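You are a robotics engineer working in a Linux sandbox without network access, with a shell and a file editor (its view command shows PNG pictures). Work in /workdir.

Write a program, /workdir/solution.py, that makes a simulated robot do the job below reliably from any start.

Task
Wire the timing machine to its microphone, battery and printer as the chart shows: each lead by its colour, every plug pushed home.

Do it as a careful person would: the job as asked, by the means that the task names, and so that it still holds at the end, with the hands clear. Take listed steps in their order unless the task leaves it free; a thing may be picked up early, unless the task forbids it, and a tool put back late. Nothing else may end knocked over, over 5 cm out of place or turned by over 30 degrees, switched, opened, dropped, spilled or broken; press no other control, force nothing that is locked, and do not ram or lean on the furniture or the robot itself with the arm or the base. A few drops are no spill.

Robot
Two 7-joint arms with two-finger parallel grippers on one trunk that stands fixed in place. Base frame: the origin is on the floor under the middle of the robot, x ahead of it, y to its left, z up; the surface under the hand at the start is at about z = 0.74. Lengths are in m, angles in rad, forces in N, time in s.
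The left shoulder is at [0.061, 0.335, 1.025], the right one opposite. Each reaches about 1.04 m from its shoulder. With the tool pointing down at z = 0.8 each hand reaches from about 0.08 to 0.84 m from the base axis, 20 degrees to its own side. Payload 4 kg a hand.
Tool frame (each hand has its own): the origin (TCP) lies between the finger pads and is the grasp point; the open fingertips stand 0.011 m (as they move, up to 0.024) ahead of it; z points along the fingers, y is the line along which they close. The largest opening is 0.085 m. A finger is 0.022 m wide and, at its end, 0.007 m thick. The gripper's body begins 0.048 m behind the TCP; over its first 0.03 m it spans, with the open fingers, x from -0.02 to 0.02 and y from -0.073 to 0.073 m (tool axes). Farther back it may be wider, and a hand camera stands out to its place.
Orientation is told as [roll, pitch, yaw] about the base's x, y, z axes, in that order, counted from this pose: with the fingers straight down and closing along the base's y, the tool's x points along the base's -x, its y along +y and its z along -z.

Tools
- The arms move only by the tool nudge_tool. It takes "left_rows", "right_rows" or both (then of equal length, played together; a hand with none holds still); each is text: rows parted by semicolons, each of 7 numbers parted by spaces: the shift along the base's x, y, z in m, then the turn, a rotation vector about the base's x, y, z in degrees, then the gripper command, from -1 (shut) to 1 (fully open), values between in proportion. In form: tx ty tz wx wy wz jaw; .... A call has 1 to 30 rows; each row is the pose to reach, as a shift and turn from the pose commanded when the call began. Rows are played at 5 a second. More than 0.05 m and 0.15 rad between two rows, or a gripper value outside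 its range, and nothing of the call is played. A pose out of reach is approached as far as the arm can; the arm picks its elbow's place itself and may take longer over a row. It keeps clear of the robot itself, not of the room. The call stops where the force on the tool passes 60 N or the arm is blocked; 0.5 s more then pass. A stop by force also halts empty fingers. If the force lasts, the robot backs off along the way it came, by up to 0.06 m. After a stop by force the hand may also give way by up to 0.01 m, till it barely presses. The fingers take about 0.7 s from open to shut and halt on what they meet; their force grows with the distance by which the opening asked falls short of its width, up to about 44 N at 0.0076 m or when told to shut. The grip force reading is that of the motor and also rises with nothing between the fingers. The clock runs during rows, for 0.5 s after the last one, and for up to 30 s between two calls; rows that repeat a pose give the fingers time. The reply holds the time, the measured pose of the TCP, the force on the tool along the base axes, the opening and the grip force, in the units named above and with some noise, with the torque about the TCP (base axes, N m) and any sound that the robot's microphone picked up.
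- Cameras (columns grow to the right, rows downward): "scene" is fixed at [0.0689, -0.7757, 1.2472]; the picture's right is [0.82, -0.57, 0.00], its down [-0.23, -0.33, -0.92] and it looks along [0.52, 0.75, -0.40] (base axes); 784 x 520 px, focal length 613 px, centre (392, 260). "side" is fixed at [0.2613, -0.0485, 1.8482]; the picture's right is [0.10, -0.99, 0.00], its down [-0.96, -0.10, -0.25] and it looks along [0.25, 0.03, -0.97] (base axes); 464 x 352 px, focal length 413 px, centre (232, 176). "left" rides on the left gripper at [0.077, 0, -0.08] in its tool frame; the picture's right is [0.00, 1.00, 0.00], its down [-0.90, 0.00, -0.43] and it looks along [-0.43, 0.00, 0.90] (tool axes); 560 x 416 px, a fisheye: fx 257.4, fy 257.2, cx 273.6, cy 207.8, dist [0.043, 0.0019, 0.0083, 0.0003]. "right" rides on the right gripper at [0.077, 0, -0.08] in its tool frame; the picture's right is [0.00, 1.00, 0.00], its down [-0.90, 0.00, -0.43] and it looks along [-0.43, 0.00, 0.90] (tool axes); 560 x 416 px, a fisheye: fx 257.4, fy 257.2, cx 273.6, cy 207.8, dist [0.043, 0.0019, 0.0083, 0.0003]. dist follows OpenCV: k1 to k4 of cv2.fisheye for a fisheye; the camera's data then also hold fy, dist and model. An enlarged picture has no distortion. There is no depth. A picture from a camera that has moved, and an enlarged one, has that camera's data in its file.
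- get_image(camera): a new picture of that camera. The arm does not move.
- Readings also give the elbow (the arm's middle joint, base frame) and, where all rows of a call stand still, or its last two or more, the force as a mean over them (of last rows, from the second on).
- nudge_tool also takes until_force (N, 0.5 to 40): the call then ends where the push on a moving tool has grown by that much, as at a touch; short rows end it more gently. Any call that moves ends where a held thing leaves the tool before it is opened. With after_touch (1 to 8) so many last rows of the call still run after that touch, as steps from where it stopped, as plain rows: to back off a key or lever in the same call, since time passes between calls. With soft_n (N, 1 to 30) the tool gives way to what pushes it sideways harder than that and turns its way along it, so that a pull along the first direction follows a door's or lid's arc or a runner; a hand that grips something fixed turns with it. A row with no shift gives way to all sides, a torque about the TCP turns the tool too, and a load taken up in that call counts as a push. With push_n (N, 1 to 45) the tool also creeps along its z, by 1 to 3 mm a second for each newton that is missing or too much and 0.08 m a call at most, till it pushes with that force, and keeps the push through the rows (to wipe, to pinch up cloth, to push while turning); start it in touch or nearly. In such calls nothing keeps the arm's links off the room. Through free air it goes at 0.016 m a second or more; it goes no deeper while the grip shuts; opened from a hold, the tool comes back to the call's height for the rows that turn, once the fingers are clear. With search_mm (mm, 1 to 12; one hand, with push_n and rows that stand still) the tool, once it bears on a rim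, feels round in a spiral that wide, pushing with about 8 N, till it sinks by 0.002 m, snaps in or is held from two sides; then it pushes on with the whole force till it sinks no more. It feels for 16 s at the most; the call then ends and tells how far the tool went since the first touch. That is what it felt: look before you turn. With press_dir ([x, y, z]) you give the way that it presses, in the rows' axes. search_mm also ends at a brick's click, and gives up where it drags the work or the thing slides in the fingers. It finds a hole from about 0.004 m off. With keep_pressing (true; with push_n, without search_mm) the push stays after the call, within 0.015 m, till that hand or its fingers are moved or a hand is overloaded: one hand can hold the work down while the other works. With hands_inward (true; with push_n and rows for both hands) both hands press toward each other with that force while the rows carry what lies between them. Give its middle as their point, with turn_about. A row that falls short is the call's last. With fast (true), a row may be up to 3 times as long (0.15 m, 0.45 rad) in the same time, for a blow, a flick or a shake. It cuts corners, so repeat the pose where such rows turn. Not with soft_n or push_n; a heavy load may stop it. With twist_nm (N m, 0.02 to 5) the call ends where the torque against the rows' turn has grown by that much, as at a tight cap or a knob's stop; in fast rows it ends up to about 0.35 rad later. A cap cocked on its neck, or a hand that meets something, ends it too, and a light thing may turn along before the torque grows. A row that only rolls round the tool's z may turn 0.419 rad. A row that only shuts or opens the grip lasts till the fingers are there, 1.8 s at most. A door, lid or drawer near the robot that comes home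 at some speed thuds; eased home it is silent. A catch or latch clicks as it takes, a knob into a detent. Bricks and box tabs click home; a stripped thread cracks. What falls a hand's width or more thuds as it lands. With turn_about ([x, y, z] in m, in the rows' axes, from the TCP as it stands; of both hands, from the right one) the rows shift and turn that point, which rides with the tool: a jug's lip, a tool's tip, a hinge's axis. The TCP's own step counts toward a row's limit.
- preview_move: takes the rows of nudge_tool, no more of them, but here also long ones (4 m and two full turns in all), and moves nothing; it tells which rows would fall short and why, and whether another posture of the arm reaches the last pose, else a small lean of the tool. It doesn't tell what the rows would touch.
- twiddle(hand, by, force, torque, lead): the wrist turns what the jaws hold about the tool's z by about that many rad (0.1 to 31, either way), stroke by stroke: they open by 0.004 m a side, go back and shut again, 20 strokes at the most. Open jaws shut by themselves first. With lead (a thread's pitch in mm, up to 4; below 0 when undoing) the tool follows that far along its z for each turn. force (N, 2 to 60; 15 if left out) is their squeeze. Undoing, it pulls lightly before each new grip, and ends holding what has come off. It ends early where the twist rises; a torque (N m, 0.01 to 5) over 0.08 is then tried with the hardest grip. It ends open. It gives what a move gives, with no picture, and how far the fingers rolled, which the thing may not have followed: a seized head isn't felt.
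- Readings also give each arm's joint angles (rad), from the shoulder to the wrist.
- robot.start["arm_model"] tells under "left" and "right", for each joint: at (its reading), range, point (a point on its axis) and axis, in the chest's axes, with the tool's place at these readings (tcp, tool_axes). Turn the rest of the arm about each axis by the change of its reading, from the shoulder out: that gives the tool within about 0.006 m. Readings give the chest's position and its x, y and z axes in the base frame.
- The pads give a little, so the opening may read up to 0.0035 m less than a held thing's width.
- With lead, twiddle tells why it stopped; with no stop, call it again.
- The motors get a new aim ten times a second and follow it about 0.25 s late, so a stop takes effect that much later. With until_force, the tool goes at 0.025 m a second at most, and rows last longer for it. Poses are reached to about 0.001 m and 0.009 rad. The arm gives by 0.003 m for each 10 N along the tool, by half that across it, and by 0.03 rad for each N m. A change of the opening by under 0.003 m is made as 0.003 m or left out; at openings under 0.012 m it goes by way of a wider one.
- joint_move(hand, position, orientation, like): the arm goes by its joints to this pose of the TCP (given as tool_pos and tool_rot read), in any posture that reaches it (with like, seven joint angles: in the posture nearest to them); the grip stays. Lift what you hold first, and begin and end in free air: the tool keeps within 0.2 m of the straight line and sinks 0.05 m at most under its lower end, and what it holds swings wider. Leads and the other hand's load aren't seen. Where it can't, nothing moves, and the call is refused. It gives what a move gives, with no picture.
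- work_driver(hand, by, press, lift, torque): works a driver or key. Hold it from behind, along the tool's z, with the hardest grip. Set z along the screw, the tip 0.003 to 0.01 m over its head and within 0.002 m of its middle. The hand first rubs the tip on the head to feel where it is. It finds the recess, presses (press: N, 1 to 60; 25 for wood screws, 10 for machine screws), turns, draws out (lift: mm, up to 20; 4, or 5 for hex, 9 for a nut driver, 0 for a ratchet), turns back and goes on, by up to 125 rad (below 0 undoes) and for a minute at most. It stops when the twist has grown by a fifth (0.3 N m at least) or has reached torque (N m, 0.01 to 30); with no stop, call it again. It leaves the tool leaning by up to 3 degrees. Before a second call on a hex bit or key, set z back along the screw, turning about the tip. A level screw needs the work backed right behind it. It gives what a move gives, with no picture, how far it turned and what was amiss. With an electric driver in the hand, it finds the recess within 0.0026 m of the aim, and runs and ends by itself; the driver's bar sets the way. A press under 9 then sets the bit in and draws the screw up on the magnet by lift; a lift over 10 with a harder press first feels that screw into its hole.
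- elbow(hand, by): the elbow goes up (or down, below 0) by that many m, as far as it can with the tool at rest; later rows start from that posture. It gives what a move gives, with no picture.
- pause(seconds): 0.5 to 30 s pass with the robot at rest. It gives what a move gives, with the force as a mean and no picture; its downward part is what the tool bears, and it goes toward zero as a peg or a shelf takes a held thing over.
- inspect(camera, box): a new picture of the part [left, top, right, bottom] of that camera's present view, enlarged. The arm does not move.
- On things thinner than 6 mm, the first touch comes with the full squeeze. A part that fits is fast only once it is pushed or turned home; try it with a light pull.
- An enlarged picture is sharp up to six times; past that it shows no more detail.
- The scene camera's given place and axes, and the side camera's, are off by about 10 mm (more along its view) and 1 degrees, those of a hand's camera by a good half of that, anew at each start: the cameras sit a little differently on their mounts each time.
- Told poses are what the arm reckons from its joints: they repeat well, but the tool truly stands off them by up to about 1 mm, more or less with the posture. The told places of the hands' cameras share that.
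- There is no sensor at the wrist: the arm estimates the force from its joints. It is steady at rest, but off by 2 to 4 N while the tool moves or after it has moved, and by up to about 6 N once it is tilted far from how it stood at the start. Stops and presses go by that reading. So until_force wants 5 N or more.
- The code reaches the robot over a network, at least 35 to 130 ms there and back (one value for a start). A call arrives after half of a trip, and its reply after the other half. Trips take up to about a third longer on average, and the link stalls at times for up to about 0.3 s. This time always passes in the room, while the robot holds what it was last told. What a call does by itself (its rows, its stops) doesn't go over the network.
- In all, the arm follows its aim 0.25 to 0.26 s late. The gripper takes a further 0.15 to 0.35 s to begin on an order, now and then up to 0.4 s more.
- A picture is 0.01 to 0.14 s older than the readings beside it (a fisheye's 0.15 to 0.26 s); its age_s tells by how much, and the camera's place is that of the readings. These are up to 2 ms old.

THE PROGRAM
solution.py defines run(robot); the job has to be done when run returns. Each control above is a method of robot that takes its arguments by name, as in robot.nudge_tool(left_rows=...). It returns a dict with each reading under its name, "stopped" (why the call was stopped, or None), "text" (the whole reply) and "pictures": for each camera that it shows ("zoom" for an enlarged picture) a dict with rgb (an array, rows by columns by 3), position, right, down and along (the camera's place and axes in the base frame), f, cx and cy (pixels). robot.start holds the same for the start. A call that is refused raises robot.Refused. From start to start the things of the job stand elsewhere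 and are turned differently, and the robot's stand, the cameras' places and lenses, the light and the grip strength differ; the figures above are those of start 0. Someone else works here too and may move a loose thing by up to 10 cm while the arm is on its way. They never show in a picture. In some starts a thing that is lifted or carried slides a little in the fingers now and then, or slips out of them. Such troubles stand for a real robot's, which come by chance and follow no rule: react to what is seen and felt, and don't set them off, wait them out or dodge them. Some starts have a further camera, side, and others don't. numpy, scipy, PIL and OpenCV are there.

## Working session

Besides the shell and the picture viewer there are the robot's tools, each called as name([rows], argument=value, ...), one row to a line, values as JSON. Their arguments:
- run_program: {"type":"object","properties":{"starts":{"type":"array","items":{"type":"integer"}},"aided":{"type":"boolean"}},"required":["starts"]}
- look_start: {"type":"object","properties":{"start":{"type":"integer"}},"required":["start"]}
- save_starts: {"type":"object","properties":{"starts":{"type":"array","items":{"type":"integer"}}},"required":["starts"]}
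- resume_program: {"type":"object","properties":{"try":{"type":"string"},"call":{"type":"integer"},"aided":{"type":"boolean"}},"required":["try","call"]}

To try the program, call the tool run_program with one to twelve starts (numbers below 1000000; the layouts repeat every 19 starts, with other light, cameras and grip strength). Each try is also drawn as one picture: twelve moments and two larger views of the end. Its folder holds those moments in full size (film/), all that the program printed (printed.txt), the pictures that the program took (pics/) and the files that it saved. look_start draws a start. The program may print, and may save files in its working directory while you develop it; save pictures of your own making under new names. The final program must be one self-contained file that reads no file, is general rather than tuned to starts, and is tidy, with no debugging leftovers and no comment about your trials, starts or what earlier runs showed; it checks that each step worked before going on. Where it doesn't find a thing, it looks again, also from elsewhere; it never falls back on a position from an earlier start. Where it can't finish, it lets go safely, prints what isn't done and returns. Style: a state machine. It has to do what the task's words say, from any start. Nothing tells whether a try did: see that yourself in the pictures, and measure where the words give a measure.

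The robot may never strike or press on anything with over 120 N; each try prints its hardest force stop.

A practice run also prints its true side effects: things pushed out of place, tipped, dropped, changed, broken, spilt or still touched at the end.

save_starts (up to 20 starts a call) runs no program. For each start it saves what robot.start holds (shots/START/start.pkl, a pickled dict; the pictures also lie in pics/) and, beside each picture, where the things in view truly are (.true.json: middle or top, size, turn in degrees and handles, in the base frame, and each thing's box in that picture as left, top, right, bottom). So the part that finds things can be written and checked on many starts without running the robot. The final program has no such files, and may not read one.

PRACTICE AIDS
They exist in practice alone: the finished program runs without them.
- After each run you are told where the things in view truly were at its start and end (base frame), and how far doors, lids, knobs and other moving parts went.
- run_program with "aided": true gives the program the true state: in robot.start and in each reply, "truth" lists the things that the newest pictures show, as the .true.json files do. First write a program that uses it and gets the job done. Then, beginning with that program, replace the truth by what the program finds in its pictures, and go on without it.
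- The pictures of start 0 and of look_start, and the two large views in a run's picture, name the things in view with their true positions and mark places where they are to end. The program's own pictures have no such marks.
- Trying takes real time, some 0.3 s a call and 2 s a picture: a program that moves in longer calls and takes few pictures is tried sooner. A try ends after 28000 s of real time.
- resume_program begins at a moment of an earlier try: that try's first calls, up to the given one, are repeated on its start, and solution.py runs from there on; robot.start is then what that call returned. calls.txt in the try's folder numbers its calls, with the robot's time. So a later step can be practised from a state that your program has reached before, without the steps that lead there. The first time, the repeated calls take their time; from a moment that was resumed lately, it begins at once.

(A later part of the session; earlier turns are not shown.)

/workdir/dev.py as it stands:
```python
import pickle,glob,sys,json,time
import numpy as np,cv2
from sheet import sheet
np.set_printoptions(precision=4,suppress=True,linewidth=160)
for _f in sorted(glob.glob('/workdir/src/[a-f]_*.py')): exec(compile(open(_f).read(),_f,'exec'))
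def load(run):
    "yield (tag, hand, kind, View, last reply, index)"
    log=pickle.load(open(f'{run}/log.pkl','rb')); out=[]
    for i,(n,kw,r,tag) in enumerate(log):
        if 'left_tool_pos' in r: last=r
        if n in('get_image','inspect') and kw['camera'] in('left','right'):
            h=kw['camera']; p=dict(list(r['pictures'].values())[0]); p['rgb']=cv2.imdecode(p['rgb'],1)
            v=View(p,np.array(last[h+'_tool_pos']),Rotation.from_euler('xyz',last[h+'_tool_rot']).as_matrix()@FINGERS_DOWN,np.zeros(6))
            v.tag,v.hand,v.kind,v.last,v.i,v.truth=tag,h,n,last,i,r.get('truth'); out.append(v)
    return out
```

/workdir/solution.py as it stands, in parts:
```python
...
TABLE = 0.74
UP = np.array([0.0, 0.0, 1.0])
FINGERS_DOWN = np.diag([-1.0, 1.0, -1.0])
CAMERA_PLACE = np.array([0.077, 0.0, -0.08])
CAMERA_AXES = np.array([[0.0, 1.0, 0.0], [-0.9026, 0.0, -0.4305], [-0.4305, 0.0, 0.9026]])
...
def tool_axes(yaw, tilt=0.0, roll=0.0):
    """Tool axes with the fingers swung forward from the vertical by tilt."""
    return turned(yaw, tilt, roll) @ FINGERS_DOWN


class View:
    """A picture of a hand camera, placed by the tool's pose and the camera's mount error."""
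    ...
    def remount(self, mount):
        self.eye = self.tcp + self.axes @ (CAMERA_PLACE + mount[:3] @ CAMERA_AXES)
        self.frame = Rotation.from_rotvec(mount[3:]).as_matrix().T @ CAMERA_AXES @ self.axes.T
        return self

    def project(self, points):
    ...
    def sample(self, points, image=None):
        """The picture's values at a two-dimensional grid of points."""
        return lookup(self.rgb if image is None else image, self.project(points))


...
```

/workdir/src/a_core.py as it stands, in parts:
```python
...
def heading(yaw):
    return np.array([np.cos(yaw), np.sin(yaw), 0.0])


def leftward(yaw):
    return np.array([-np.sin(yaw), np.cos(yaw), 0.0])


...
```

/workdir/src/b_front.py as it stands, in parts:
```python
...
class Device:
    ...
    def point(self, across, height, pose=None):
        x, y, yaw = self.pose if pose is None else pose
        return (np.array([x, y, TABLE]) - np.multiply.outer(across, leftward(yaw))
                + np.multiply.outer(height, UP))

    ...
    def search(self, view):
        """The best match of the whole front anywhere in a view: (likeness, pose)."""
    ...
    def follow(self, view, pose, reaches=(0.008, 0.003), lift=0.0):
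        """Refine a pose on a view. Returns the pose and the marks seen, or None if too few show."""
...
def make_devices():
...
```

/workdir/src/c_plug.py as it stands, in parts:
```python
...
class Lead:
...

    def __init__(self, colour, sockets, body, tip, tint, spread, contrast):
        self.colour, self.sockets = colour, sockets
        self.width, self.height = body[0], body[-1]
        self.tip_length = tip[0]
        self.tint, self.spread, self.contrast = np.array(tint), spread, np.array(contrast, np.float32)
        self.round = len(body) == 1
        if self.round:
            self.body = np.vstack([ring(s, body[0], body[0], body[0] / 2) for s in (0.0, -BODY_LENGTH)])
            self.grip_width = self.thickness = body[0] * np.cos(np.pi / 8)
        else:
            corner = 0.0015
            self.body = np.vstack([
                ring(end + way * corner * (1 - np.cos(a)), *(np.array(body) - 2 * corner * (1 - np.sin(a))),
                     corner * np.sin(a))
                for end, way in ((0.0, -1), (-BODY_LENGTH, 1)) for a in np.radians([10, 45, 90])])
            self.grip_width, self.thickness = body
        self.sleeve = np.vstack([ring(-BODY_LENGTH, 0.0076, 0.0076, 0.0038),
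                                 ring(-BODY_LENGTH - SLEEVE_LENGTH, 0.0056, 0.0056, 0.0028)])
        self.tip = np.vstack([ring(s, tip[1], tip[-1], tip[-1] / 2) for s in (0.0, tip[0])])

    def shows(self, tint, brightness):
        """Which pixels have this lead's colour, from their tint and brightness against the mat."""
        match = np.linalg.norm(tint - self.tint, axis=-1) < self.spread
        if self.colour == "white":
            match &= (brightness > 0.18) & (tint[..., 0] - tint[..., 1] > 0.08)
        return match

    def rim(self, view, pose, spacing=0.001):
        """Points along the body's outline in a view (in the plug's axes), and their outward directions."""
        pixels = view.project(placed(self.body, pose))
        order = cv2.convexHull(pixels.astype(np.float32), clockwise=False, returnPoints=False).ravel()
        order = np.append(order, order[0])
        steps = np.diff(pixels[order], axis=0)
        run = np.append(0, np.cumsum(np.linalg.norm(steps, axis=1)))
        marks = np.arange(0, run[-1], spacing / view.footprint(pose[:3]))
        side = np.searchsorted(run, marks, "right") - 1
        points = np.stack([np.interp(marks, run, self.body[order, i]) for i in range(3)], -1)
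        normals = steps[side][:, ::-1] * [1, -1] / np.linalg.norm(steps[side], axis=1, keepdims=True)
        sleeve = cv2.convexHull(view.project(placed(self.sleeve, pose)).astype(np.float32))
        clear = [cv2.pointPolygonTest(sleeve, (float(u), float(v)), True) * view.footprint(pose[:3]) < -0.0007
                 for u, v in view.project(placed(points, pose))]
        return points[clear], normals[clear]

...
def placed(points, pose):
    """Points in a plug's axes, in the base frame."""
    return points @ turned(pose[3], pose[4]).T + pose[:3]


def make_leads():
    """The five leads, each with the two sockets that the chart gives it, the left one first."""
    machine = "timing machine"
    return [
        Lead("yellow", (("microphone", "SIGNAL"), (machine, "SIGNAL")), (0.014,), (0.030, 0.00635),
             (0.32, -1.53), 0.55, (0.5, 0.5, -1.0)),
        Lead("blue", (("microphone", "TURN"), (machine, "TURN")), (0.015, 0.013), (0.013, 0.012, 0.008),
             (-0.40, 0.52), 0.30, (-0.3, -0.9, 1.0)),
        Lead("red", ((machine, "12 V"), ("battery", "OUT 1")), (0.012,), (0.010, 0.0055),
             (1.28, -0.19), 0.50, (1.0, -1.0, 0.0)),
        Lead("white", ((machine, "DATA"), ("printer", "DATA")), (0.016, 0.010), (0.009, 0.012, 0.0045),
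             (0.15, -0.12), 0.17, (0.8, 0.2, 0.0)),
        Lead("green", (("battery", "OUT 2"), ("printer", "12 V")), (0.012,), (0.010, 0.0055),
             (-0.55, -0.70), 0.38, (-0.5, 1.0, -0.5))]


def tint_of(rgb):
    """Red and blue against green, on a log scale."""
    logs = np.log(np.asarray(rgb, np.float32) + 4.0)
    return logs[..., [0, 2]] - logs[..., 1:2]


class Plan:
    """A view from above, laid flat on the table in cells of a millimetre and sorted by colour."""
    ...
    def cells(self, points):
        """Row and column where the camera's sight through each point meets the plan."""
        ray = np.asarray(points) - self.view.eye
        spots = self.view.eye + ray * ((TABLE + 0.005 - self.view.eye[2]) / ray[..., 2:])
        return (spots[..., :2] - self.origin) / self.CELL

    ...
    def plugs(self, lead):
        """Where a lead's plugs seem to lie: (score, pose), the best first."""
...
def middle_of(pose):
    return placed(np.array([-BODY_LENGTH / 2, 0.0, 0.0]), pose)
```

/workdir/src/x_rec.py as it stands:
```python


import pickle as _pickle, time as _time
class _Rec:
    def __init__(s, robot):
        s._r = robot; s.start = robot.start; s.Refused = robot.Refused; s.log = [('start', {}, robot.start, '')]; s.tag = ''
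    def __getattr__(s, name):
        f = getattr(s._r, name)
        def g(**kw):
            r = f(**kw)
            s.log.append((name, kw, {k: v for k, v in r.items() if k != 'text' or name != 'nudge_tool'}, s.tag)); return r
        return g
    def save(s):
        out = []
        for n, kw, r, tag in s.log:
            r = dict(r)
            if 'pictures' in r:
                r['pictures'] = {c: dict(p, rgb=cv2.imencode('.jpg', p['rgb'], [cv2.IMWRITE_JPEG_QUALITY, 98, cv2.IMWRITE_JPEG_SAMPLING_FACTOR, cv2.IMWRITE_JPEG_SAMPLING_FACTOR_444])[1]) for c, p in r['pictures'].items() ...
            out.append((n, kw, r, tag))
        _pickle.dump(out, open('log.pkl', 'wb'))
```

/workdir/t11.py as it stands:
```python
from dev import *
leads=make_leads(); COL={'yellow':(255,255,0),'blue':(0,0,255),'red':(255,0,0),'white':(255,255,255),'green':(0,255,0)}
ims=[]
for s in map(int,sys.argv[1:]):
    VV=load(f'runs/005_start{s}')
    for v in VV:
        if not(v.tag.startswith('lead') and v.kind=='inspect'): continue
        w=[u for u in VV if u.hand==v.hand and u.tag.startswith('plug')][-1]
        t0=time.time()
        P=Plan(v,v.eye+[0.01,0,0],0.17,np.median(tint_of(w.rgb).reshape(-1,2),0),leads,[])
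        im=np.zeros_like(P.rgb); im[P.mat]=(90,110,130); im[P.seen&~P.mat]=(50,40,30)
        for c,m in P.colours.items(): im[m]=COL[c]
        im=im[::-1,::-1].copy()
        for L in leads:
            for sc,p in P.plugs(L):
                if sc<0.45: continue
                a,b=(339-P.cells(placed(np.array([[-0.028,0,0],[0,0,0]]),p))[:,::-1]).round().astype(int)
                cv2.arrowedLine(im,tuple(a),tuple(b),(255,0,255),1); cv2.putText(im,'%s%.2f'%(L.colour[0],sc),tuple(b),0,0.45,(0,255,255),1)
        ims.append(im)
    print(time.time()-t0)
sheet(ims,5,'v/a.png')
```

View /workdir/v/a.png

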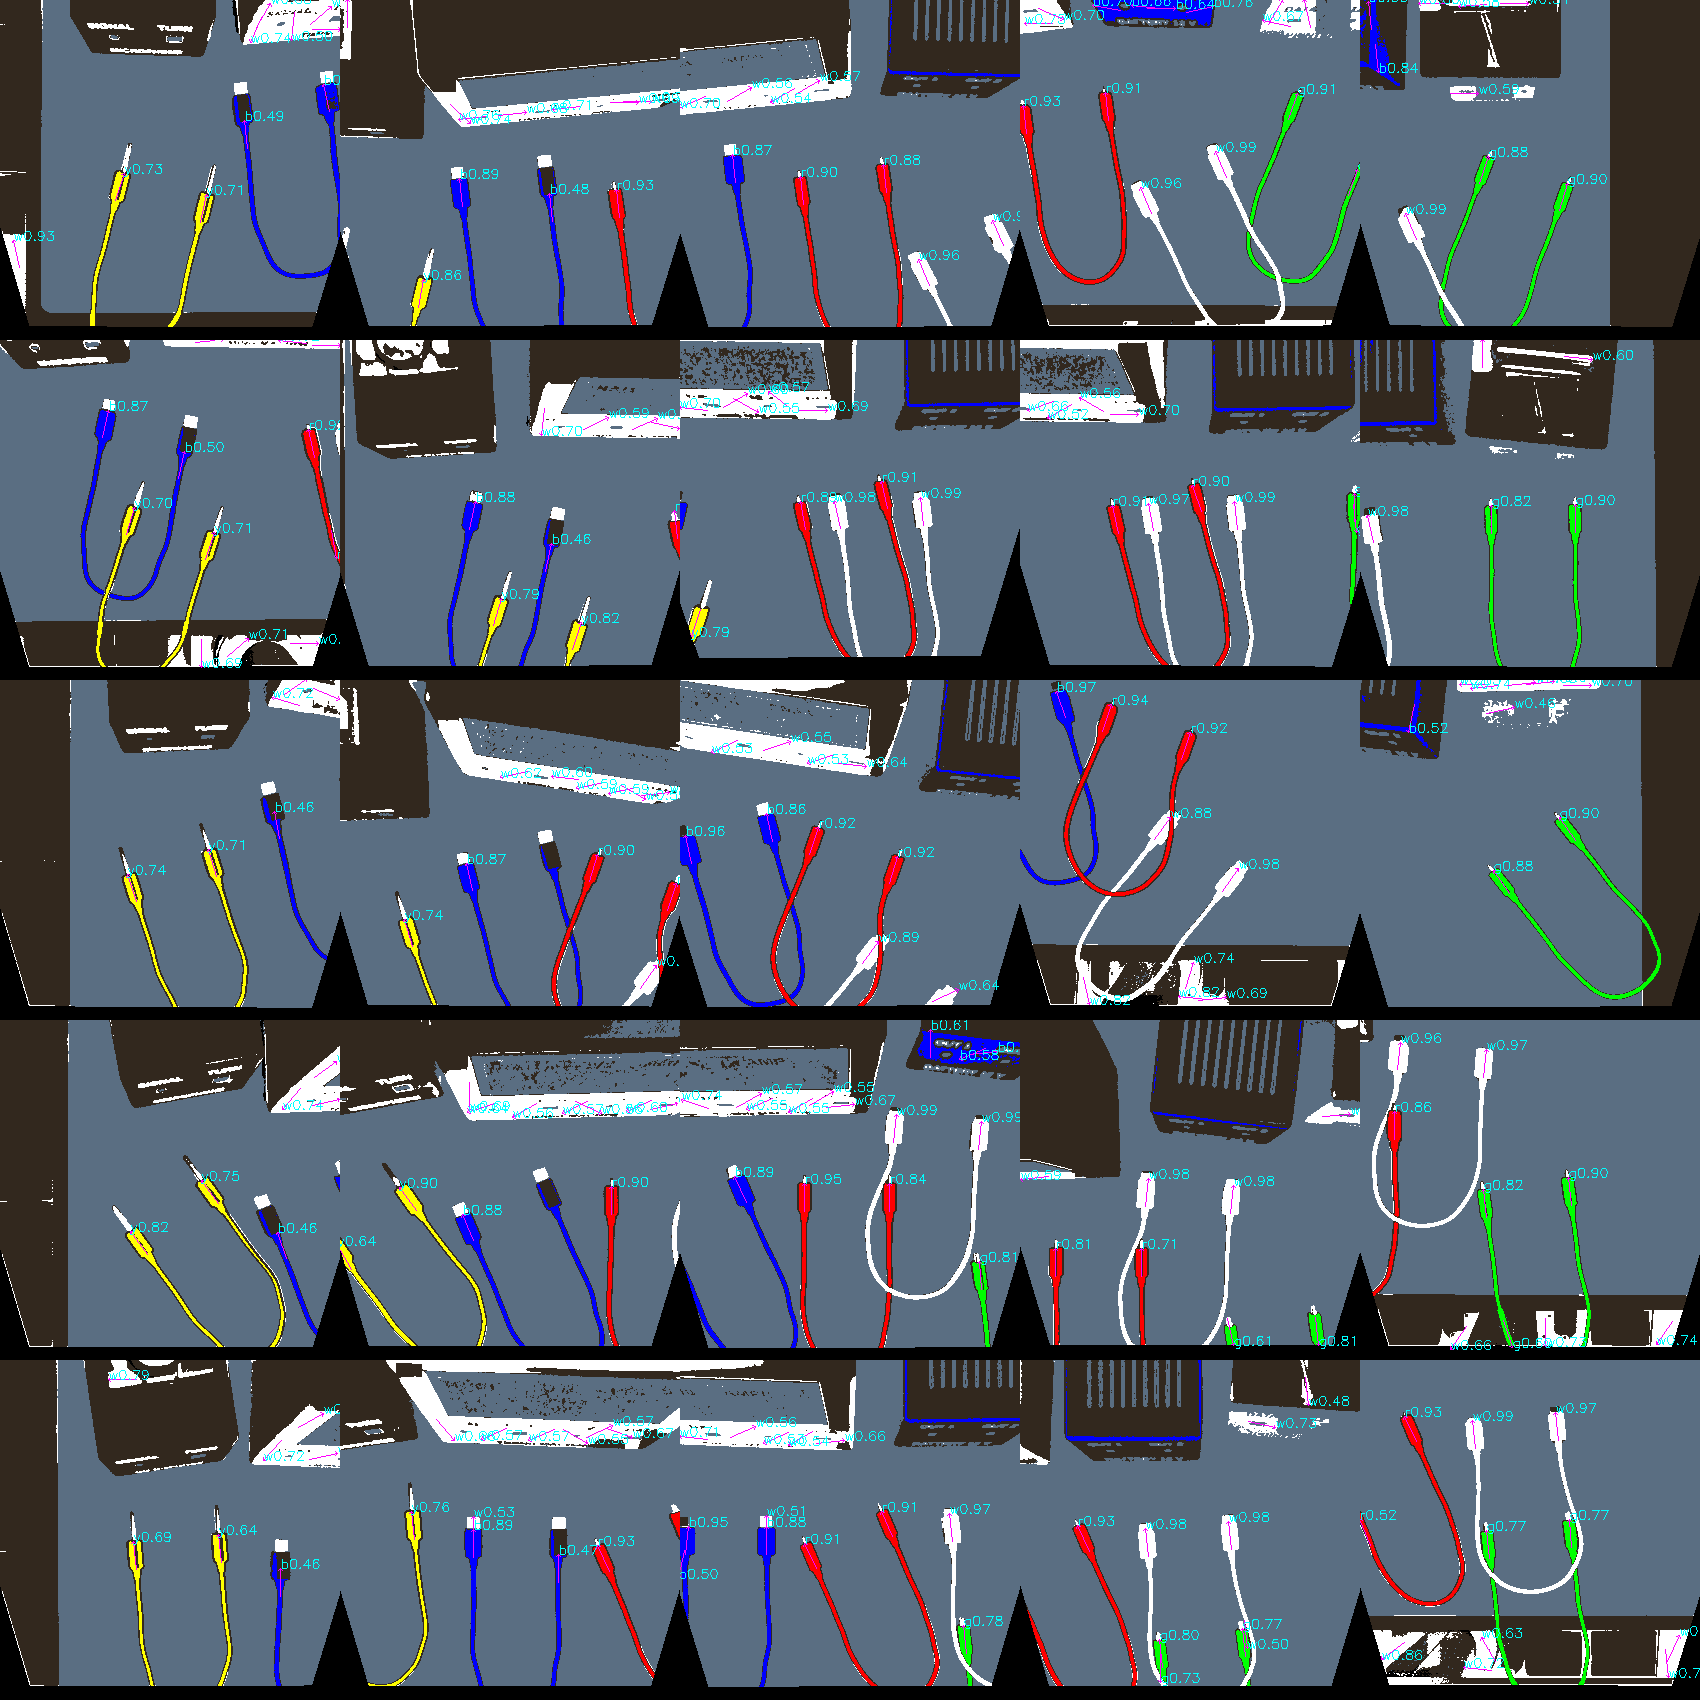

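```bash
cd /workdir; python - <<'E'
s=open('/workdir/src/c_plug.py').read()
old=s[s.index('    def shows(self'):s.index('    def rim(')]
new='''    def shows(self, tint, brightness):
        """Which pixels have this lead's colour, from their tint and brightness against the mat."""
        hue, tolerance, least = self.tint
        along = tint @ heading(np.radians(hue))[:2]
        aside = abs(tint @ leftward(np.radians(hue))[:2])
        match = (along > least) & (aside < 0.04 + along * np.tan(np.radians(tolerance)))
        return match & (brightness > 0.18) & (along < 0.36) if self.colour == "white" else match

'''
s=s.replace(old,new)
s=s.replace("body, tip, tint, spread, contrast)","body, tip, tint, contrast)").replace("self.tint, self.spread, self.contrast = np.array(tint), spread, np.array(contrast, np.float32)","self.tint, self.contrast = tint, np.array(contrast, np.float32)")
s=s.replace("(0.32, -1.53), 0.55,","(-78, 9, 0.62),").replace("(-0.40, 0.52), 0.30,","(126, 16, 0.19),").replace("(1.28, -0.19), 0.50,","(-8, 14, 0.5),").replace("(0.15, -0.12), 0.17,","(-38, 25, 0.06),").replace("(-0.55, -0.70), 0.38,","(-128, 12, 0.42),")
open('/workdir/src/c_plug.py','w').write(s)
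E
python t11.py 2 4 5 9 7
```

```text
0.8093729019165039
0.7653803825378418
0.7889091968536377
1.075103998184204
0.7465014457702637
```

View /workdir/v/a.png

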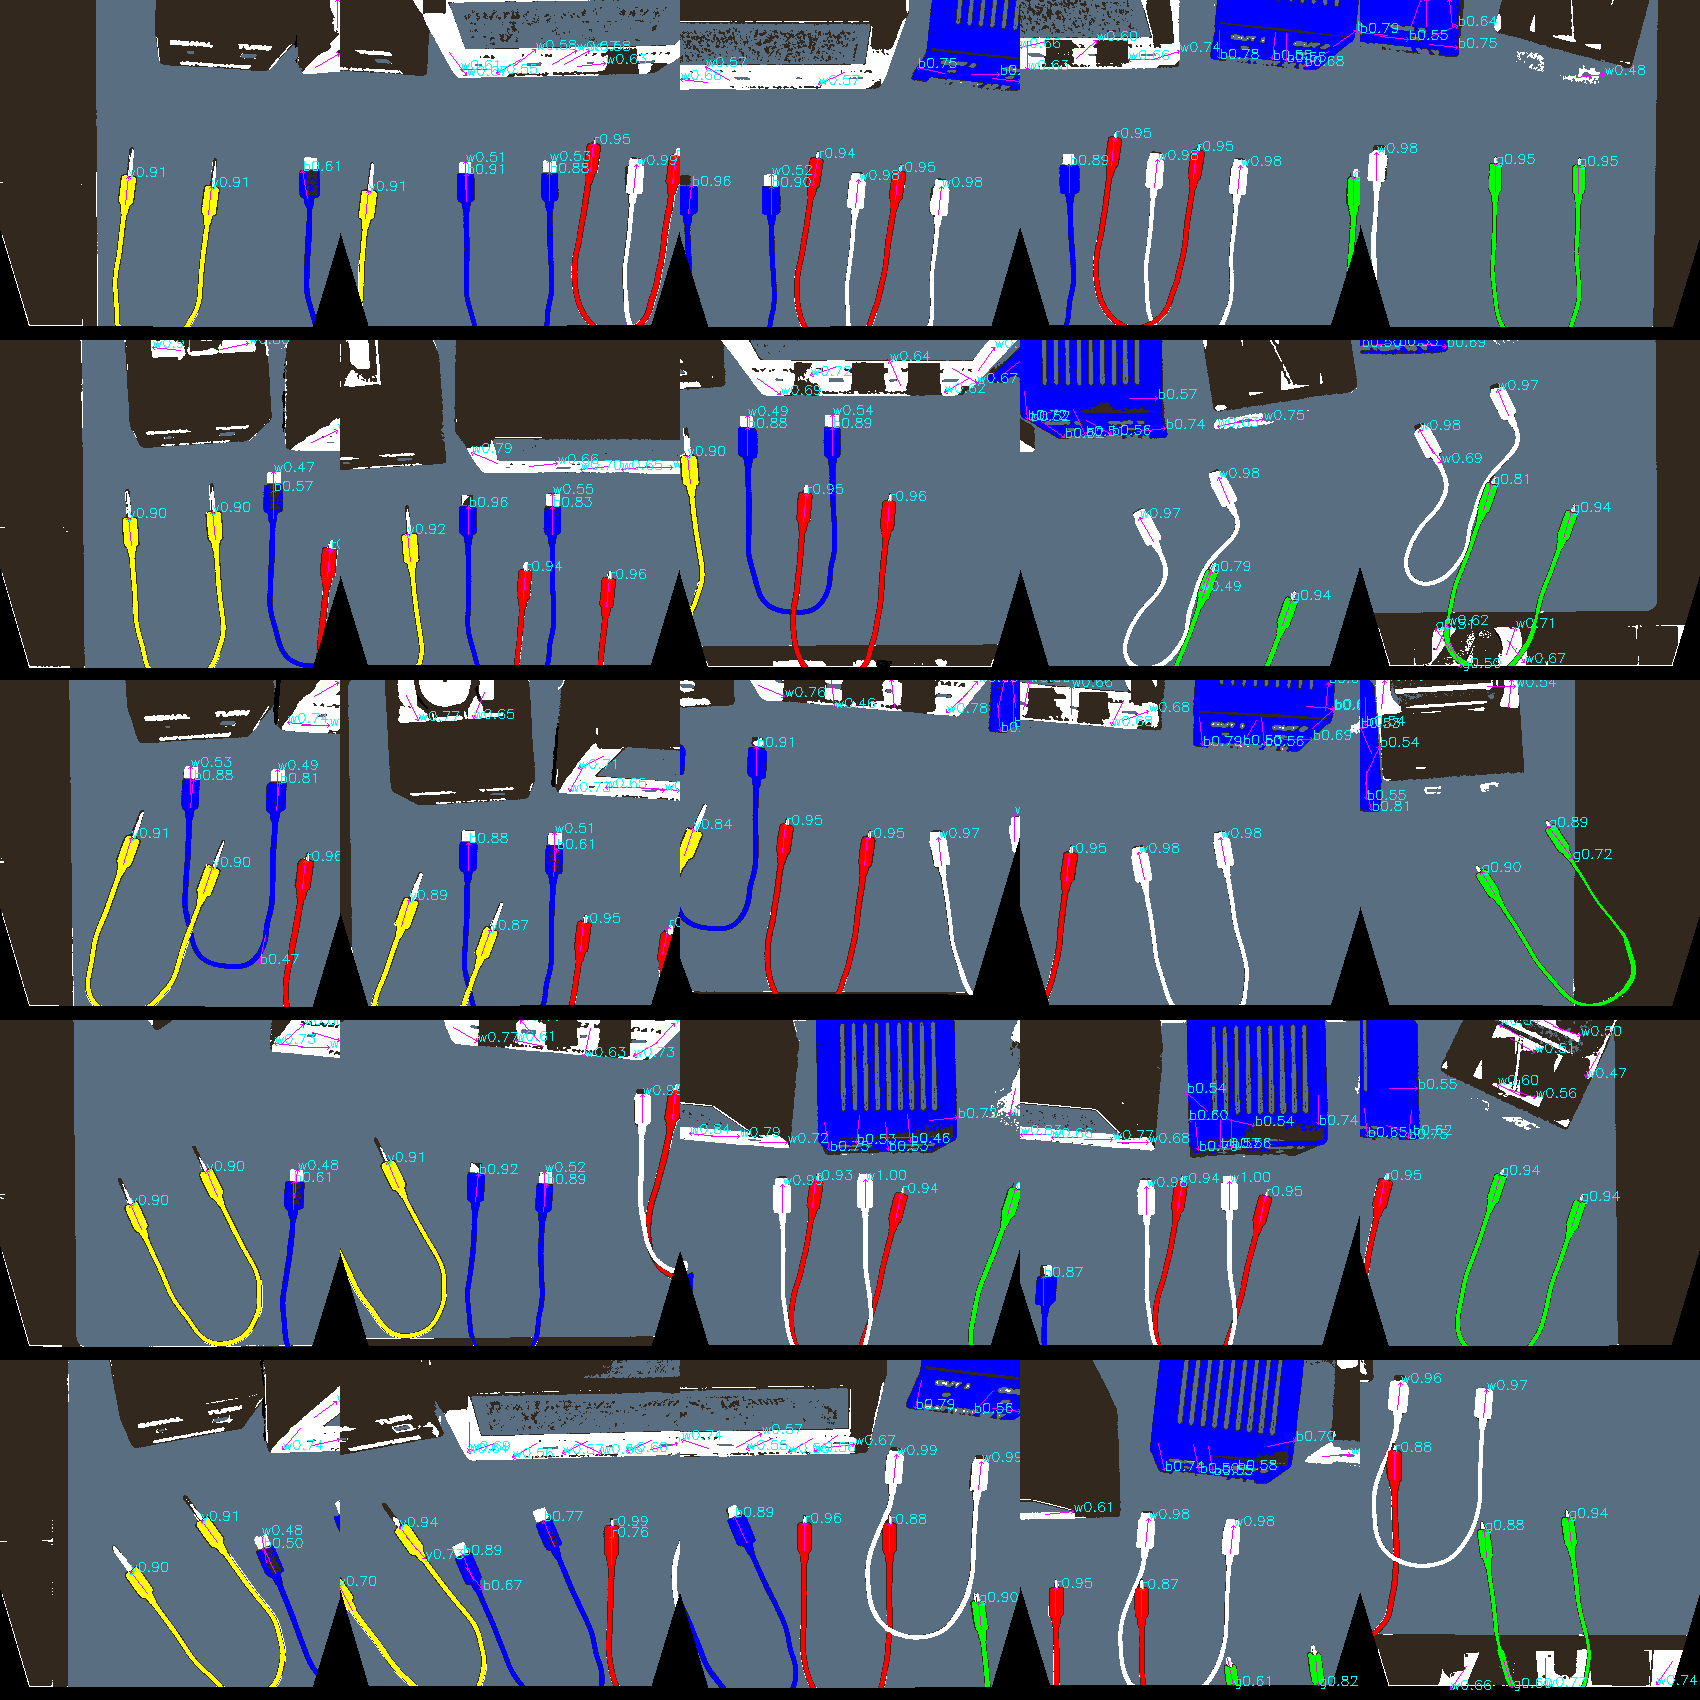

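```bash
cd /workdir; cat > t12.py <<'E'
from dev import *
leads=make_leads()
for s in range(1,10):
    VV=load(f'runs/005_start{s}'); T=pickle.load(open(f'runs/005_start{s}/log.pkl','rb'))[0][2]['truth']
    o=[]
    for v in VV:
        if not(v.tag in('lead yellow','lead blue') and v.kind=='inspect'): continue
        w=[u for u in VV if u.hand==v.hand and u.tag.startswith('plug')][-1]; m=np.median(tint_of(w.rgb).reshape(-1,2),0)
        P=Plan(v,v.eye+[0.01,0,0],0.17,m,leads,[])
        for sc,p in P.plugs(leads[1]):
            if sc>0.45 and any(t['name']=='blue plug' and np.hypot(*(t['centre']-middle_of(p))[:2])<0.02 for t in T):
                i,j=P.cells(middle_of(p)).round().astype(int)
                if 5<j<335 and sc<0.8: 
                    t=np.median(tint_of(P.rgb[i-5:i+5,j-3:j+3]).reshape(-1,2),0)-m
                    o.append('%.2f %s %s|'%(sc,t.round(2),np.median(P.rgb[i-5:i+5,j-3:j+3].reshape(-1,3),0)))
    print(s,*o)
E
python t12.py
```

```text
1 0.69 [-0.12  0.35] [103.5 128.  201. ]| 0.65 [-0.17  0.38] [ 91.5 119.  195.5]|
2 0.61 [-0.26  0.43] [ 52.5  81.5 145. ]|
3 0.74 [-0.09  0.35] [ 92. 124. 199.]| 0.69 [-0.27  0.48] [ 55.5  92.  171. ]| 0.69 [-0.1   0.35] [ 81. 111. 179.]|
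4 0.57 [-0.06  0.28] [124. 150. 217.]|
5 0.61 [-0.07  0.34] [ 99. 107. 154.]|
6 0.73 [-0.07  0.3 ] [ 96. 122. 185.]| 0.75 [-0.08  0.3 ] [102. 130. 196.]| 0.68 [-0.23  0.46] [ 62.  92. 163.]|
7 0.50 [-0.07  0.3 ] [130. 154. 220.]| 0.77 [-0.08  0.32] [117. 140. 203.]|
8 0.77 [-0.07  0.26] [122. 159. 246.]|
9 0.61 [-0.06  0.27] [132. 163. 244.]|
```

```bash
cd /workdir; sed -i 's/(126, 16, 0.19),/(114, 18, 0.17),/' src/c_plug.py; cat > src/d_hand.py <<'E'


# ---------------------------------------------------------------- the hands

FULL_OPENING = 0.085
CLEAR_HEIGHT = TABLE + 0.19
ELBOW_OUT = [-0.6, 0.9, -1.45, 1.7, 1.2, 1.4, 1.9]


def hand_outline(opening):
    """Points on the outside of the gripper, its camera and the wrist, in tool axes."""
    slices = [(0.024, 0.011, opening / 2 + 0.007), (0.012, 0.012, opening / 2 + 0.016),
              (-0.012, 0.014, opening / 2 + 0.019), (-0.03, 0.019, opening / 4 + 0.045),
              (-0.05, 0.020, 0.064 + opening / 10), (-0.075, 0.020, 0.064 + opening / 10)]
    points = [(i * x, j * y, z) for z, x, y in slices for i in (-1, 1) for j in (-1, -0.5, 0, 0.5, 1)]
    points += [(x * np.cos(a), y * np.sin(a), z) for a in np.radians(np.arange(0, 360, 30))
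               for z, x, y in ((-0.075, 0.038, 0.043), (-0.10, 0.038, 0.043), (-0.125, 0.038, 0.043),
                               (-0.15, 0.047, 0.047))]
    points += [CAMERA_PLACE + 0.022 * np.array([i, j, k]) for i in (-1, 1) for j in (-1, 1) for k in (-1, 1)]
    return np.array(points)


class Hand:
    """One arm with its gripper and camera."""

    def __init__(self, robot, name, readings):
        self.robot, self.name, self.readings = robot, name, readings
        self.side = 1 if name == "left" else -1
        self.lens = robot.start["pictures"][name]
        self.opening = FULL_OPENING
        self.mount, self.lift = np.zeros(6), 0.0
        self.mat_tint = None
        self.parked = False

    def read(self, key):
        return np.array(self.readings[f"{self.name}_{key}"])

    @property
    def tcp(self):
        return self.read("tool_pos") - self.lift * UP

    @property
    def axes(self):
        return Rotation.from_euler("xyz", self.read("tool_rot")).as_matrix() @ FINGERS_DOWN

    def row(self, shift, turn):
        return " ".join(f"{value:.5f}" for value in (*shift, *np.degrees(turn), 2 * self.opening / FULL_OPENING - 1))

    def go(self, tcp=None, axes=None, opening=None, step=0.045, rest=2, **options):
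        """Move straight to a pose, with rows of one step each and some at rest. Returns the last reply."""
        shift = np.zeros(3) if tcp is None else tcp - self.tcp
        turn = np.zeros(3) if axes is None else Rotation.from_matrix(axes @ self.axes.T).as_rotvec()
        self.opening = self.opening if opening is None else opening
        count = max(np.linalg.norm(shift) / step, np.linalg.norm(turn) / 0.12, 1)
        calls = int(np.ceil(count / 25))
        count = int(np.ceil(count / calls))
        for call in range(calls):
            shares = [i / count for i in range(1, count + 1)] + [1.0] * (rest if call == calls - 1 else 0)
            rows = ";".join(self.row(shift * share / calls, turn * share / calls) for share in shares)
            reply = self.robot.nudge_tool(**{f"{self.name}_rows": rows}, **options)
            self.readings.update(reply)
            self.parked = False
            if reply["stopped"]:
                break
        return reply

    def shift(self, by, **options):
        return self.go(self.tcp + by, **options)

    def is_at(self, tcp, axes, within=0.003):
        turn = Rotation.from_matrix(axes @ self.axes.T).magnitude()
        return np.linalg.norm(tcp - self.tcp) < within and turn < 10 * within

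    def rise(self):
        if self.tcp[2] < CLEAR_HEIGHT - 0.01:
            self.shift((CLEAR_HEIGHT - self.tcp[2]) * UP, rest=0)

    def travel(self, tcp, axes, **options):
        """Go to a pose by way of the height that clears every device."""
        self.rise()
        if tcp[2] < CLEAR_HEIGHT - 0.01:
            self.go(np.array([*tcp[:2], CLEAR_HEIGHT]), axes, rest=0, **options)
        self.go(tcp, axes, **options)

    def reaches(self, *poses):
        """Whether the arm can go from where it stands through these poses."""
        rows = ";".join(self.row(tcp - self.tcp, Rotation.from_matrix(axes @ self.axes.T).as_rotvec())
                        for tcp, axes in poses)
        try:
            return "fall short" not in self.robot.preview_move(**{f"{self.name}_rows": rows})["text"]
        except self.robot.Refused:
            return False

    def park(self):
        """Stand aside, high up, with the elbow out so that the wrist has room to turn."""
        if self.parked:
            return
        self.rise()
        place = np.array([0.44, 0.48 * self.side, TABLE + 0.33])
        self.go(place, tool_axes(0.0), FULL_OPENING, rest=0)
        try:
            self.readings.update(self.robot.joint_move(hand=self.name, position=place.tolist(),
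                                                       orientation=[0.0, 0.0, 0.0], like=ELBOW_OUT))
        except self.robot.Refused:
            pass
        self.parked = True

    def below(self, eye, axes):
        """The tool position that puts the camera at a point."""
        return eye - axes @ (CAMERA_PLACE + self.mount[:3] @ CAMERA_AXES)

    def look(self, points):
        """An enlarged picture of the part of the camera's view that holds these points."""
        pixels = View(self.lens, self.tcp, self.axes, self.mount).project(points)
        size = np.array(self.lens["rgb"].shape[1::-1])
        low = np.clip(pixels.min(0), 0, size - 41)
        high = np.clip(pixels.max(0), low + 40, size - 1)
        reply = self.robot.inspect(camera=self.name, box=[int(value) for value in (*low, *high)])
        return View(reply["pictures"]["zoom"], self.tcp, self.axes, self.mount)

    def calibrate(self, device, sightings):
        """Fit the camera's mount, the height of the table and a device's pose to several views of it."""
        def cost(p):
            misfits = [device.misfit(view.remount(p[:6]), seen, p[7:], p[6]) for view, seen in sightings]
            return np.concatenate([*misfits, p[:7] / ([0.004] * 3 + [0.006] * 3 + [0.0005])])

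        scale = [0.001] * 3 + [0.004] * 3 + [0.001] * 3 + [0.01]
        fit = least_squares(cost, [*self.mount, 0.0, *device.pose], loss="soft_l1", x_scale=scale)
        self.mount, device.pose = fit.x[:6], fit.x[7:]
        return fit.x[6], np.median(abs(fit.fun))
E
cat > src/e_bench.py <<'E'


# ---------------------------------------------------------------- the bench

MACHINE = "timing machine"
# Where to look for the devices from: y, then x, height over the table, yaw and tilt in degrees.
LOOKOUTS = [(0.12, 0.42, 0.21, 0, 30), (0.30, 0.44, 0.21, 0, 25), (-0.20, 0.42, 0.21, 0, 30),
            (0.10, 0.35, 0.19, 0, 20), (0.20, 0.36, 0.19, 25, 15), (-0.10, 0.35, 0.19, -15, 20),
            (-0.36, 0.46, 0.21, 0, 25), (0.20, 0.54, 0.20, 10, 30), (-0.20, 0.54, 0.20, 0, 30),
            (0.46, 0.46, 0.21, -10, 25), (-0.02, 0.46, 0.20, 20, 30)]
# Views that tell a camera's mount: distance from the front, then bearing, tilt and roll in degrees.
CALIBRATION_VIEWS = [(0.21, 0, 20, 0), (0.21, 25, 20, -18), (0.22, 25, 22, 20), (0.16, 0, 2, 0),
                     (0.22, -25, 22, -20), (0.21, -25, 20, 18), (0.18, 0, 36, 0), (0.28, 0, 24, 0)]


class Bench:
    """What the robot knows of the devices and leads, and its ways of finding out."""

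    def __init__(self, robot):
        readings = dict(robot.start)
        self.hands = [Hand(robot, name, readings) for name in ("left", "right")]
        self.devices = make_devices()
        self.leads = make_leads()

    def take(self, hand):
        """Clear the table for one hand."""
        for other in self.hands:
            if other is not hand:
                other.park()
        return hand

    def hand_for(self, y):
        """The hand to look at a place with: the one at work if it gets there, else the nearer."""
        for hand in self.hands:
            if not hand.parked and hand.side * y > -0.06:
                return self.take(hand)
        return self.take(self.hands[0 if y > 0 else 1])

    def find_devices(self, names):
        """Look along the bench until these devices are placed. Returns whether all are."""
        for name in names:
            self.devices[name].pose = None
        for y, x, height, yaw, tilt in LOOKOUTS:
            missing = [self.devices[name] for name in names if self.devices[name].pose is None]
            if not missing:
                break
            hand, yaw = self.hand_for(y), np.radians(yaw)
            hand.travel(np.array([x, y, TABLE + height]), tool_axes(yaw, np.radians(tilt)), opening=FULL_OPENING)
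            ahead = hand.tcp * [1, 1, 0] + TABLE * UP
            view = hand.look([ahead + 0.15 * heading(yaw) + u * leftward(yaw) for u in (-0.2, 0.2)]
                             + [ahead + 0.5 * heading(yaw) + 0.07 * UP, ahead + 0.02 * heading(yaw)])
            for device in missing:
                likeness, pose = device.search(view)
                print('search', y, device.name, round(likeness, 2), pose)  #DBG
                if likeness > 0.62:
                    device.pose = pose
        return all(self.devices[name].pose is not None for name in names)

    def facing(self, hand, device, distance, bearing, tilt, roll):
        """A tool pose from which the camera sees a device's front."""
        yaw = device.pose[2] + np.radians(bearing)
        axes = tool_axes(yaw, np.radians(tilt), np.radians(roll))
        tcp = hand.below(device.point(0.0, 0.0) - distance * heading(yaw), axes)
        return np.array([*tcp[:2], CLEAR_HEIGHT + 0.0005 * abs(roll)]), axes

    def look_at(self, hand, device):
        return hand.look(device.point(*np.array([[-device.half, device.half] * 2, [0.0, 0.0, 0.07, 0.07]])))

    def calibrate(self, hand):
        """Learn where a hand's camera sits, and the mat's tint in it. Returns whether that worked."""
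        device, sightings = self.devices[MACHINE], []
        self.take(hand)
        for stance in CALIBRATION_VIEWS:
            pose = self.facing(hand, device, *stance)
            if not hand.reaches(pose):
                print('skip', stance)  #DBG
                continue
            hand.travel(*pose, opening=FULL_OPENING)
            view = self.look_at(hand, device)
            found = device.follow(view, device.pose, (0.012, 0.004, 0.002))
            if found is None or device.likeness(view, found[0]) < 0.45:
                likeness, pose = device.search(view)
                found = device.follow(view, pose) if likeness > 0.55 else None
            if found is None:
                print('unseen', stance)  #DBG
                continue
            if hand.mat_tint is None:
                strip = device.point(np.linspace(-0.08, 0.08, 50), np.zeros(50), found[0])
                strip = strip - np.multiply.outer(np.linspace(0.025, 0.06, 20), heading(found[0][2]))[:, None]
                hand.mat_tint = np.median(tint_of(view.sample(strip)).reshape(-1, 2), 0)
            sightings.append((view, found[1]))
            lift, misfit = hand.calibrate(device, sightings)
            print(len(found[1]), hand.mount * 1000, round(lift * 1000, 2), round(misfit, 2), device.pose)  #DBG
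        if len(sightings) < 4 or misfit > 1.5:
            return False
        hand.lift += lift
        return True

    def locate(self, hand, device):
        """Measure a device's pose from where the hand stands. Returns whether it showed near its known pose."""
        view = self.look_at(hand, device)
        found = device.follow(view, device.pose, (0.008, 0.003, 0.0015))
        if found is None or len(found[1]) < 3 or np.median(abs(device.misfit(view, found[1], found[0]))) > 2.5:
            return False
        print('locate', device.name, len(found[1]), found[0], (found[0] - device.pose) * 1000, round(device.likeness(view, found[0]), 2), np.median(abs(device.misfit(view, found[1], found[0]))).round(2))  #DBG
        device.pose = found[0]
        return True

    def plan(self, hand, middle, half):
        """A plan of the table round a point, from where the hand stands."""
        view = hand.look([(middle[0] + i * half, middle[1] + j * half, TABLE) for i, j in ((1, 0), (-1, 0), (0, 1), (0, -1))])
        return Plan(view, middle, half, hand.mat_tint, self.leads, self.devices.values())
E
cat > exp3.py <<'E'
def run(robot):
    robot = _Rec(robot); np.set_printoptions(precision=4, suppress=True, linewidth=200)
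    try:
        b = Bench(robot)
        for h in b.hands[::-1]: h.park(); print(h.read('joint angles'))
        if not b.find_devices(list(b.devices)): print('NOT FOUND'); return
        for h in b.hands[::-1]:
            robot.tag = 'cal'
            print('CAL', h.name, b.calibrate(h), h.mount * 1000, h.lift, h.mat_tint)
            for n in (('battery', 'printer', MACHINE) if h.side < 0 else ('microphone', MACHINE)):
                d = b.devices[n]; robot.tag = 'locate ' + n
                h.travel(*b.facing(h, d, 0.19, 0, 20, 0))
                if not b.locate(h, d): print('NOT LOCATED', n)
            for n in (('battery', 'printer') if h.side < 0 else ('microphone', MACHINE)):
                d = b.devices[n]; robot.tag = 'scan'
                m = np.array([d.pose[0] - 0.15, d.pose[1], TABLE + 0.33])
                h.travel(h.below(m, tool_axes(0)), tool_axes(0)); P = b.plan(h, m, 0.19)
        for t in robot.start['truth']:
            if 'plug' not in t['name'] and 'lead' not in t['name']:
                a = np.radians(t['yaw'] + 90); print('TRUE', t['name'], np.array(t['centre'][:2]) - heading(a)[:2] * t['size'][1] / 2, a, t['size'])
        print('DEV', {n: d.pose.round(4).tolist() for n, d in b.devices.items()})
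        robot.notes = dict(mount={h.name: h.mount for h in b.hands}, lift={h.name: h.lift for h in b.hands}, tint={h.name: h.mat_tint for h in b.hands}, dev={n: d.pose for n, d in b.devices.items()})
        _pickle.dump(robot.notes, open('notes.pkl', 'wb'))
    finally:
        robot.save()
E
cat src/[a-e]_*.py src/x_rec.py exp3.py > solution.py; python -c "import solution"
```

```text
(no output)
```

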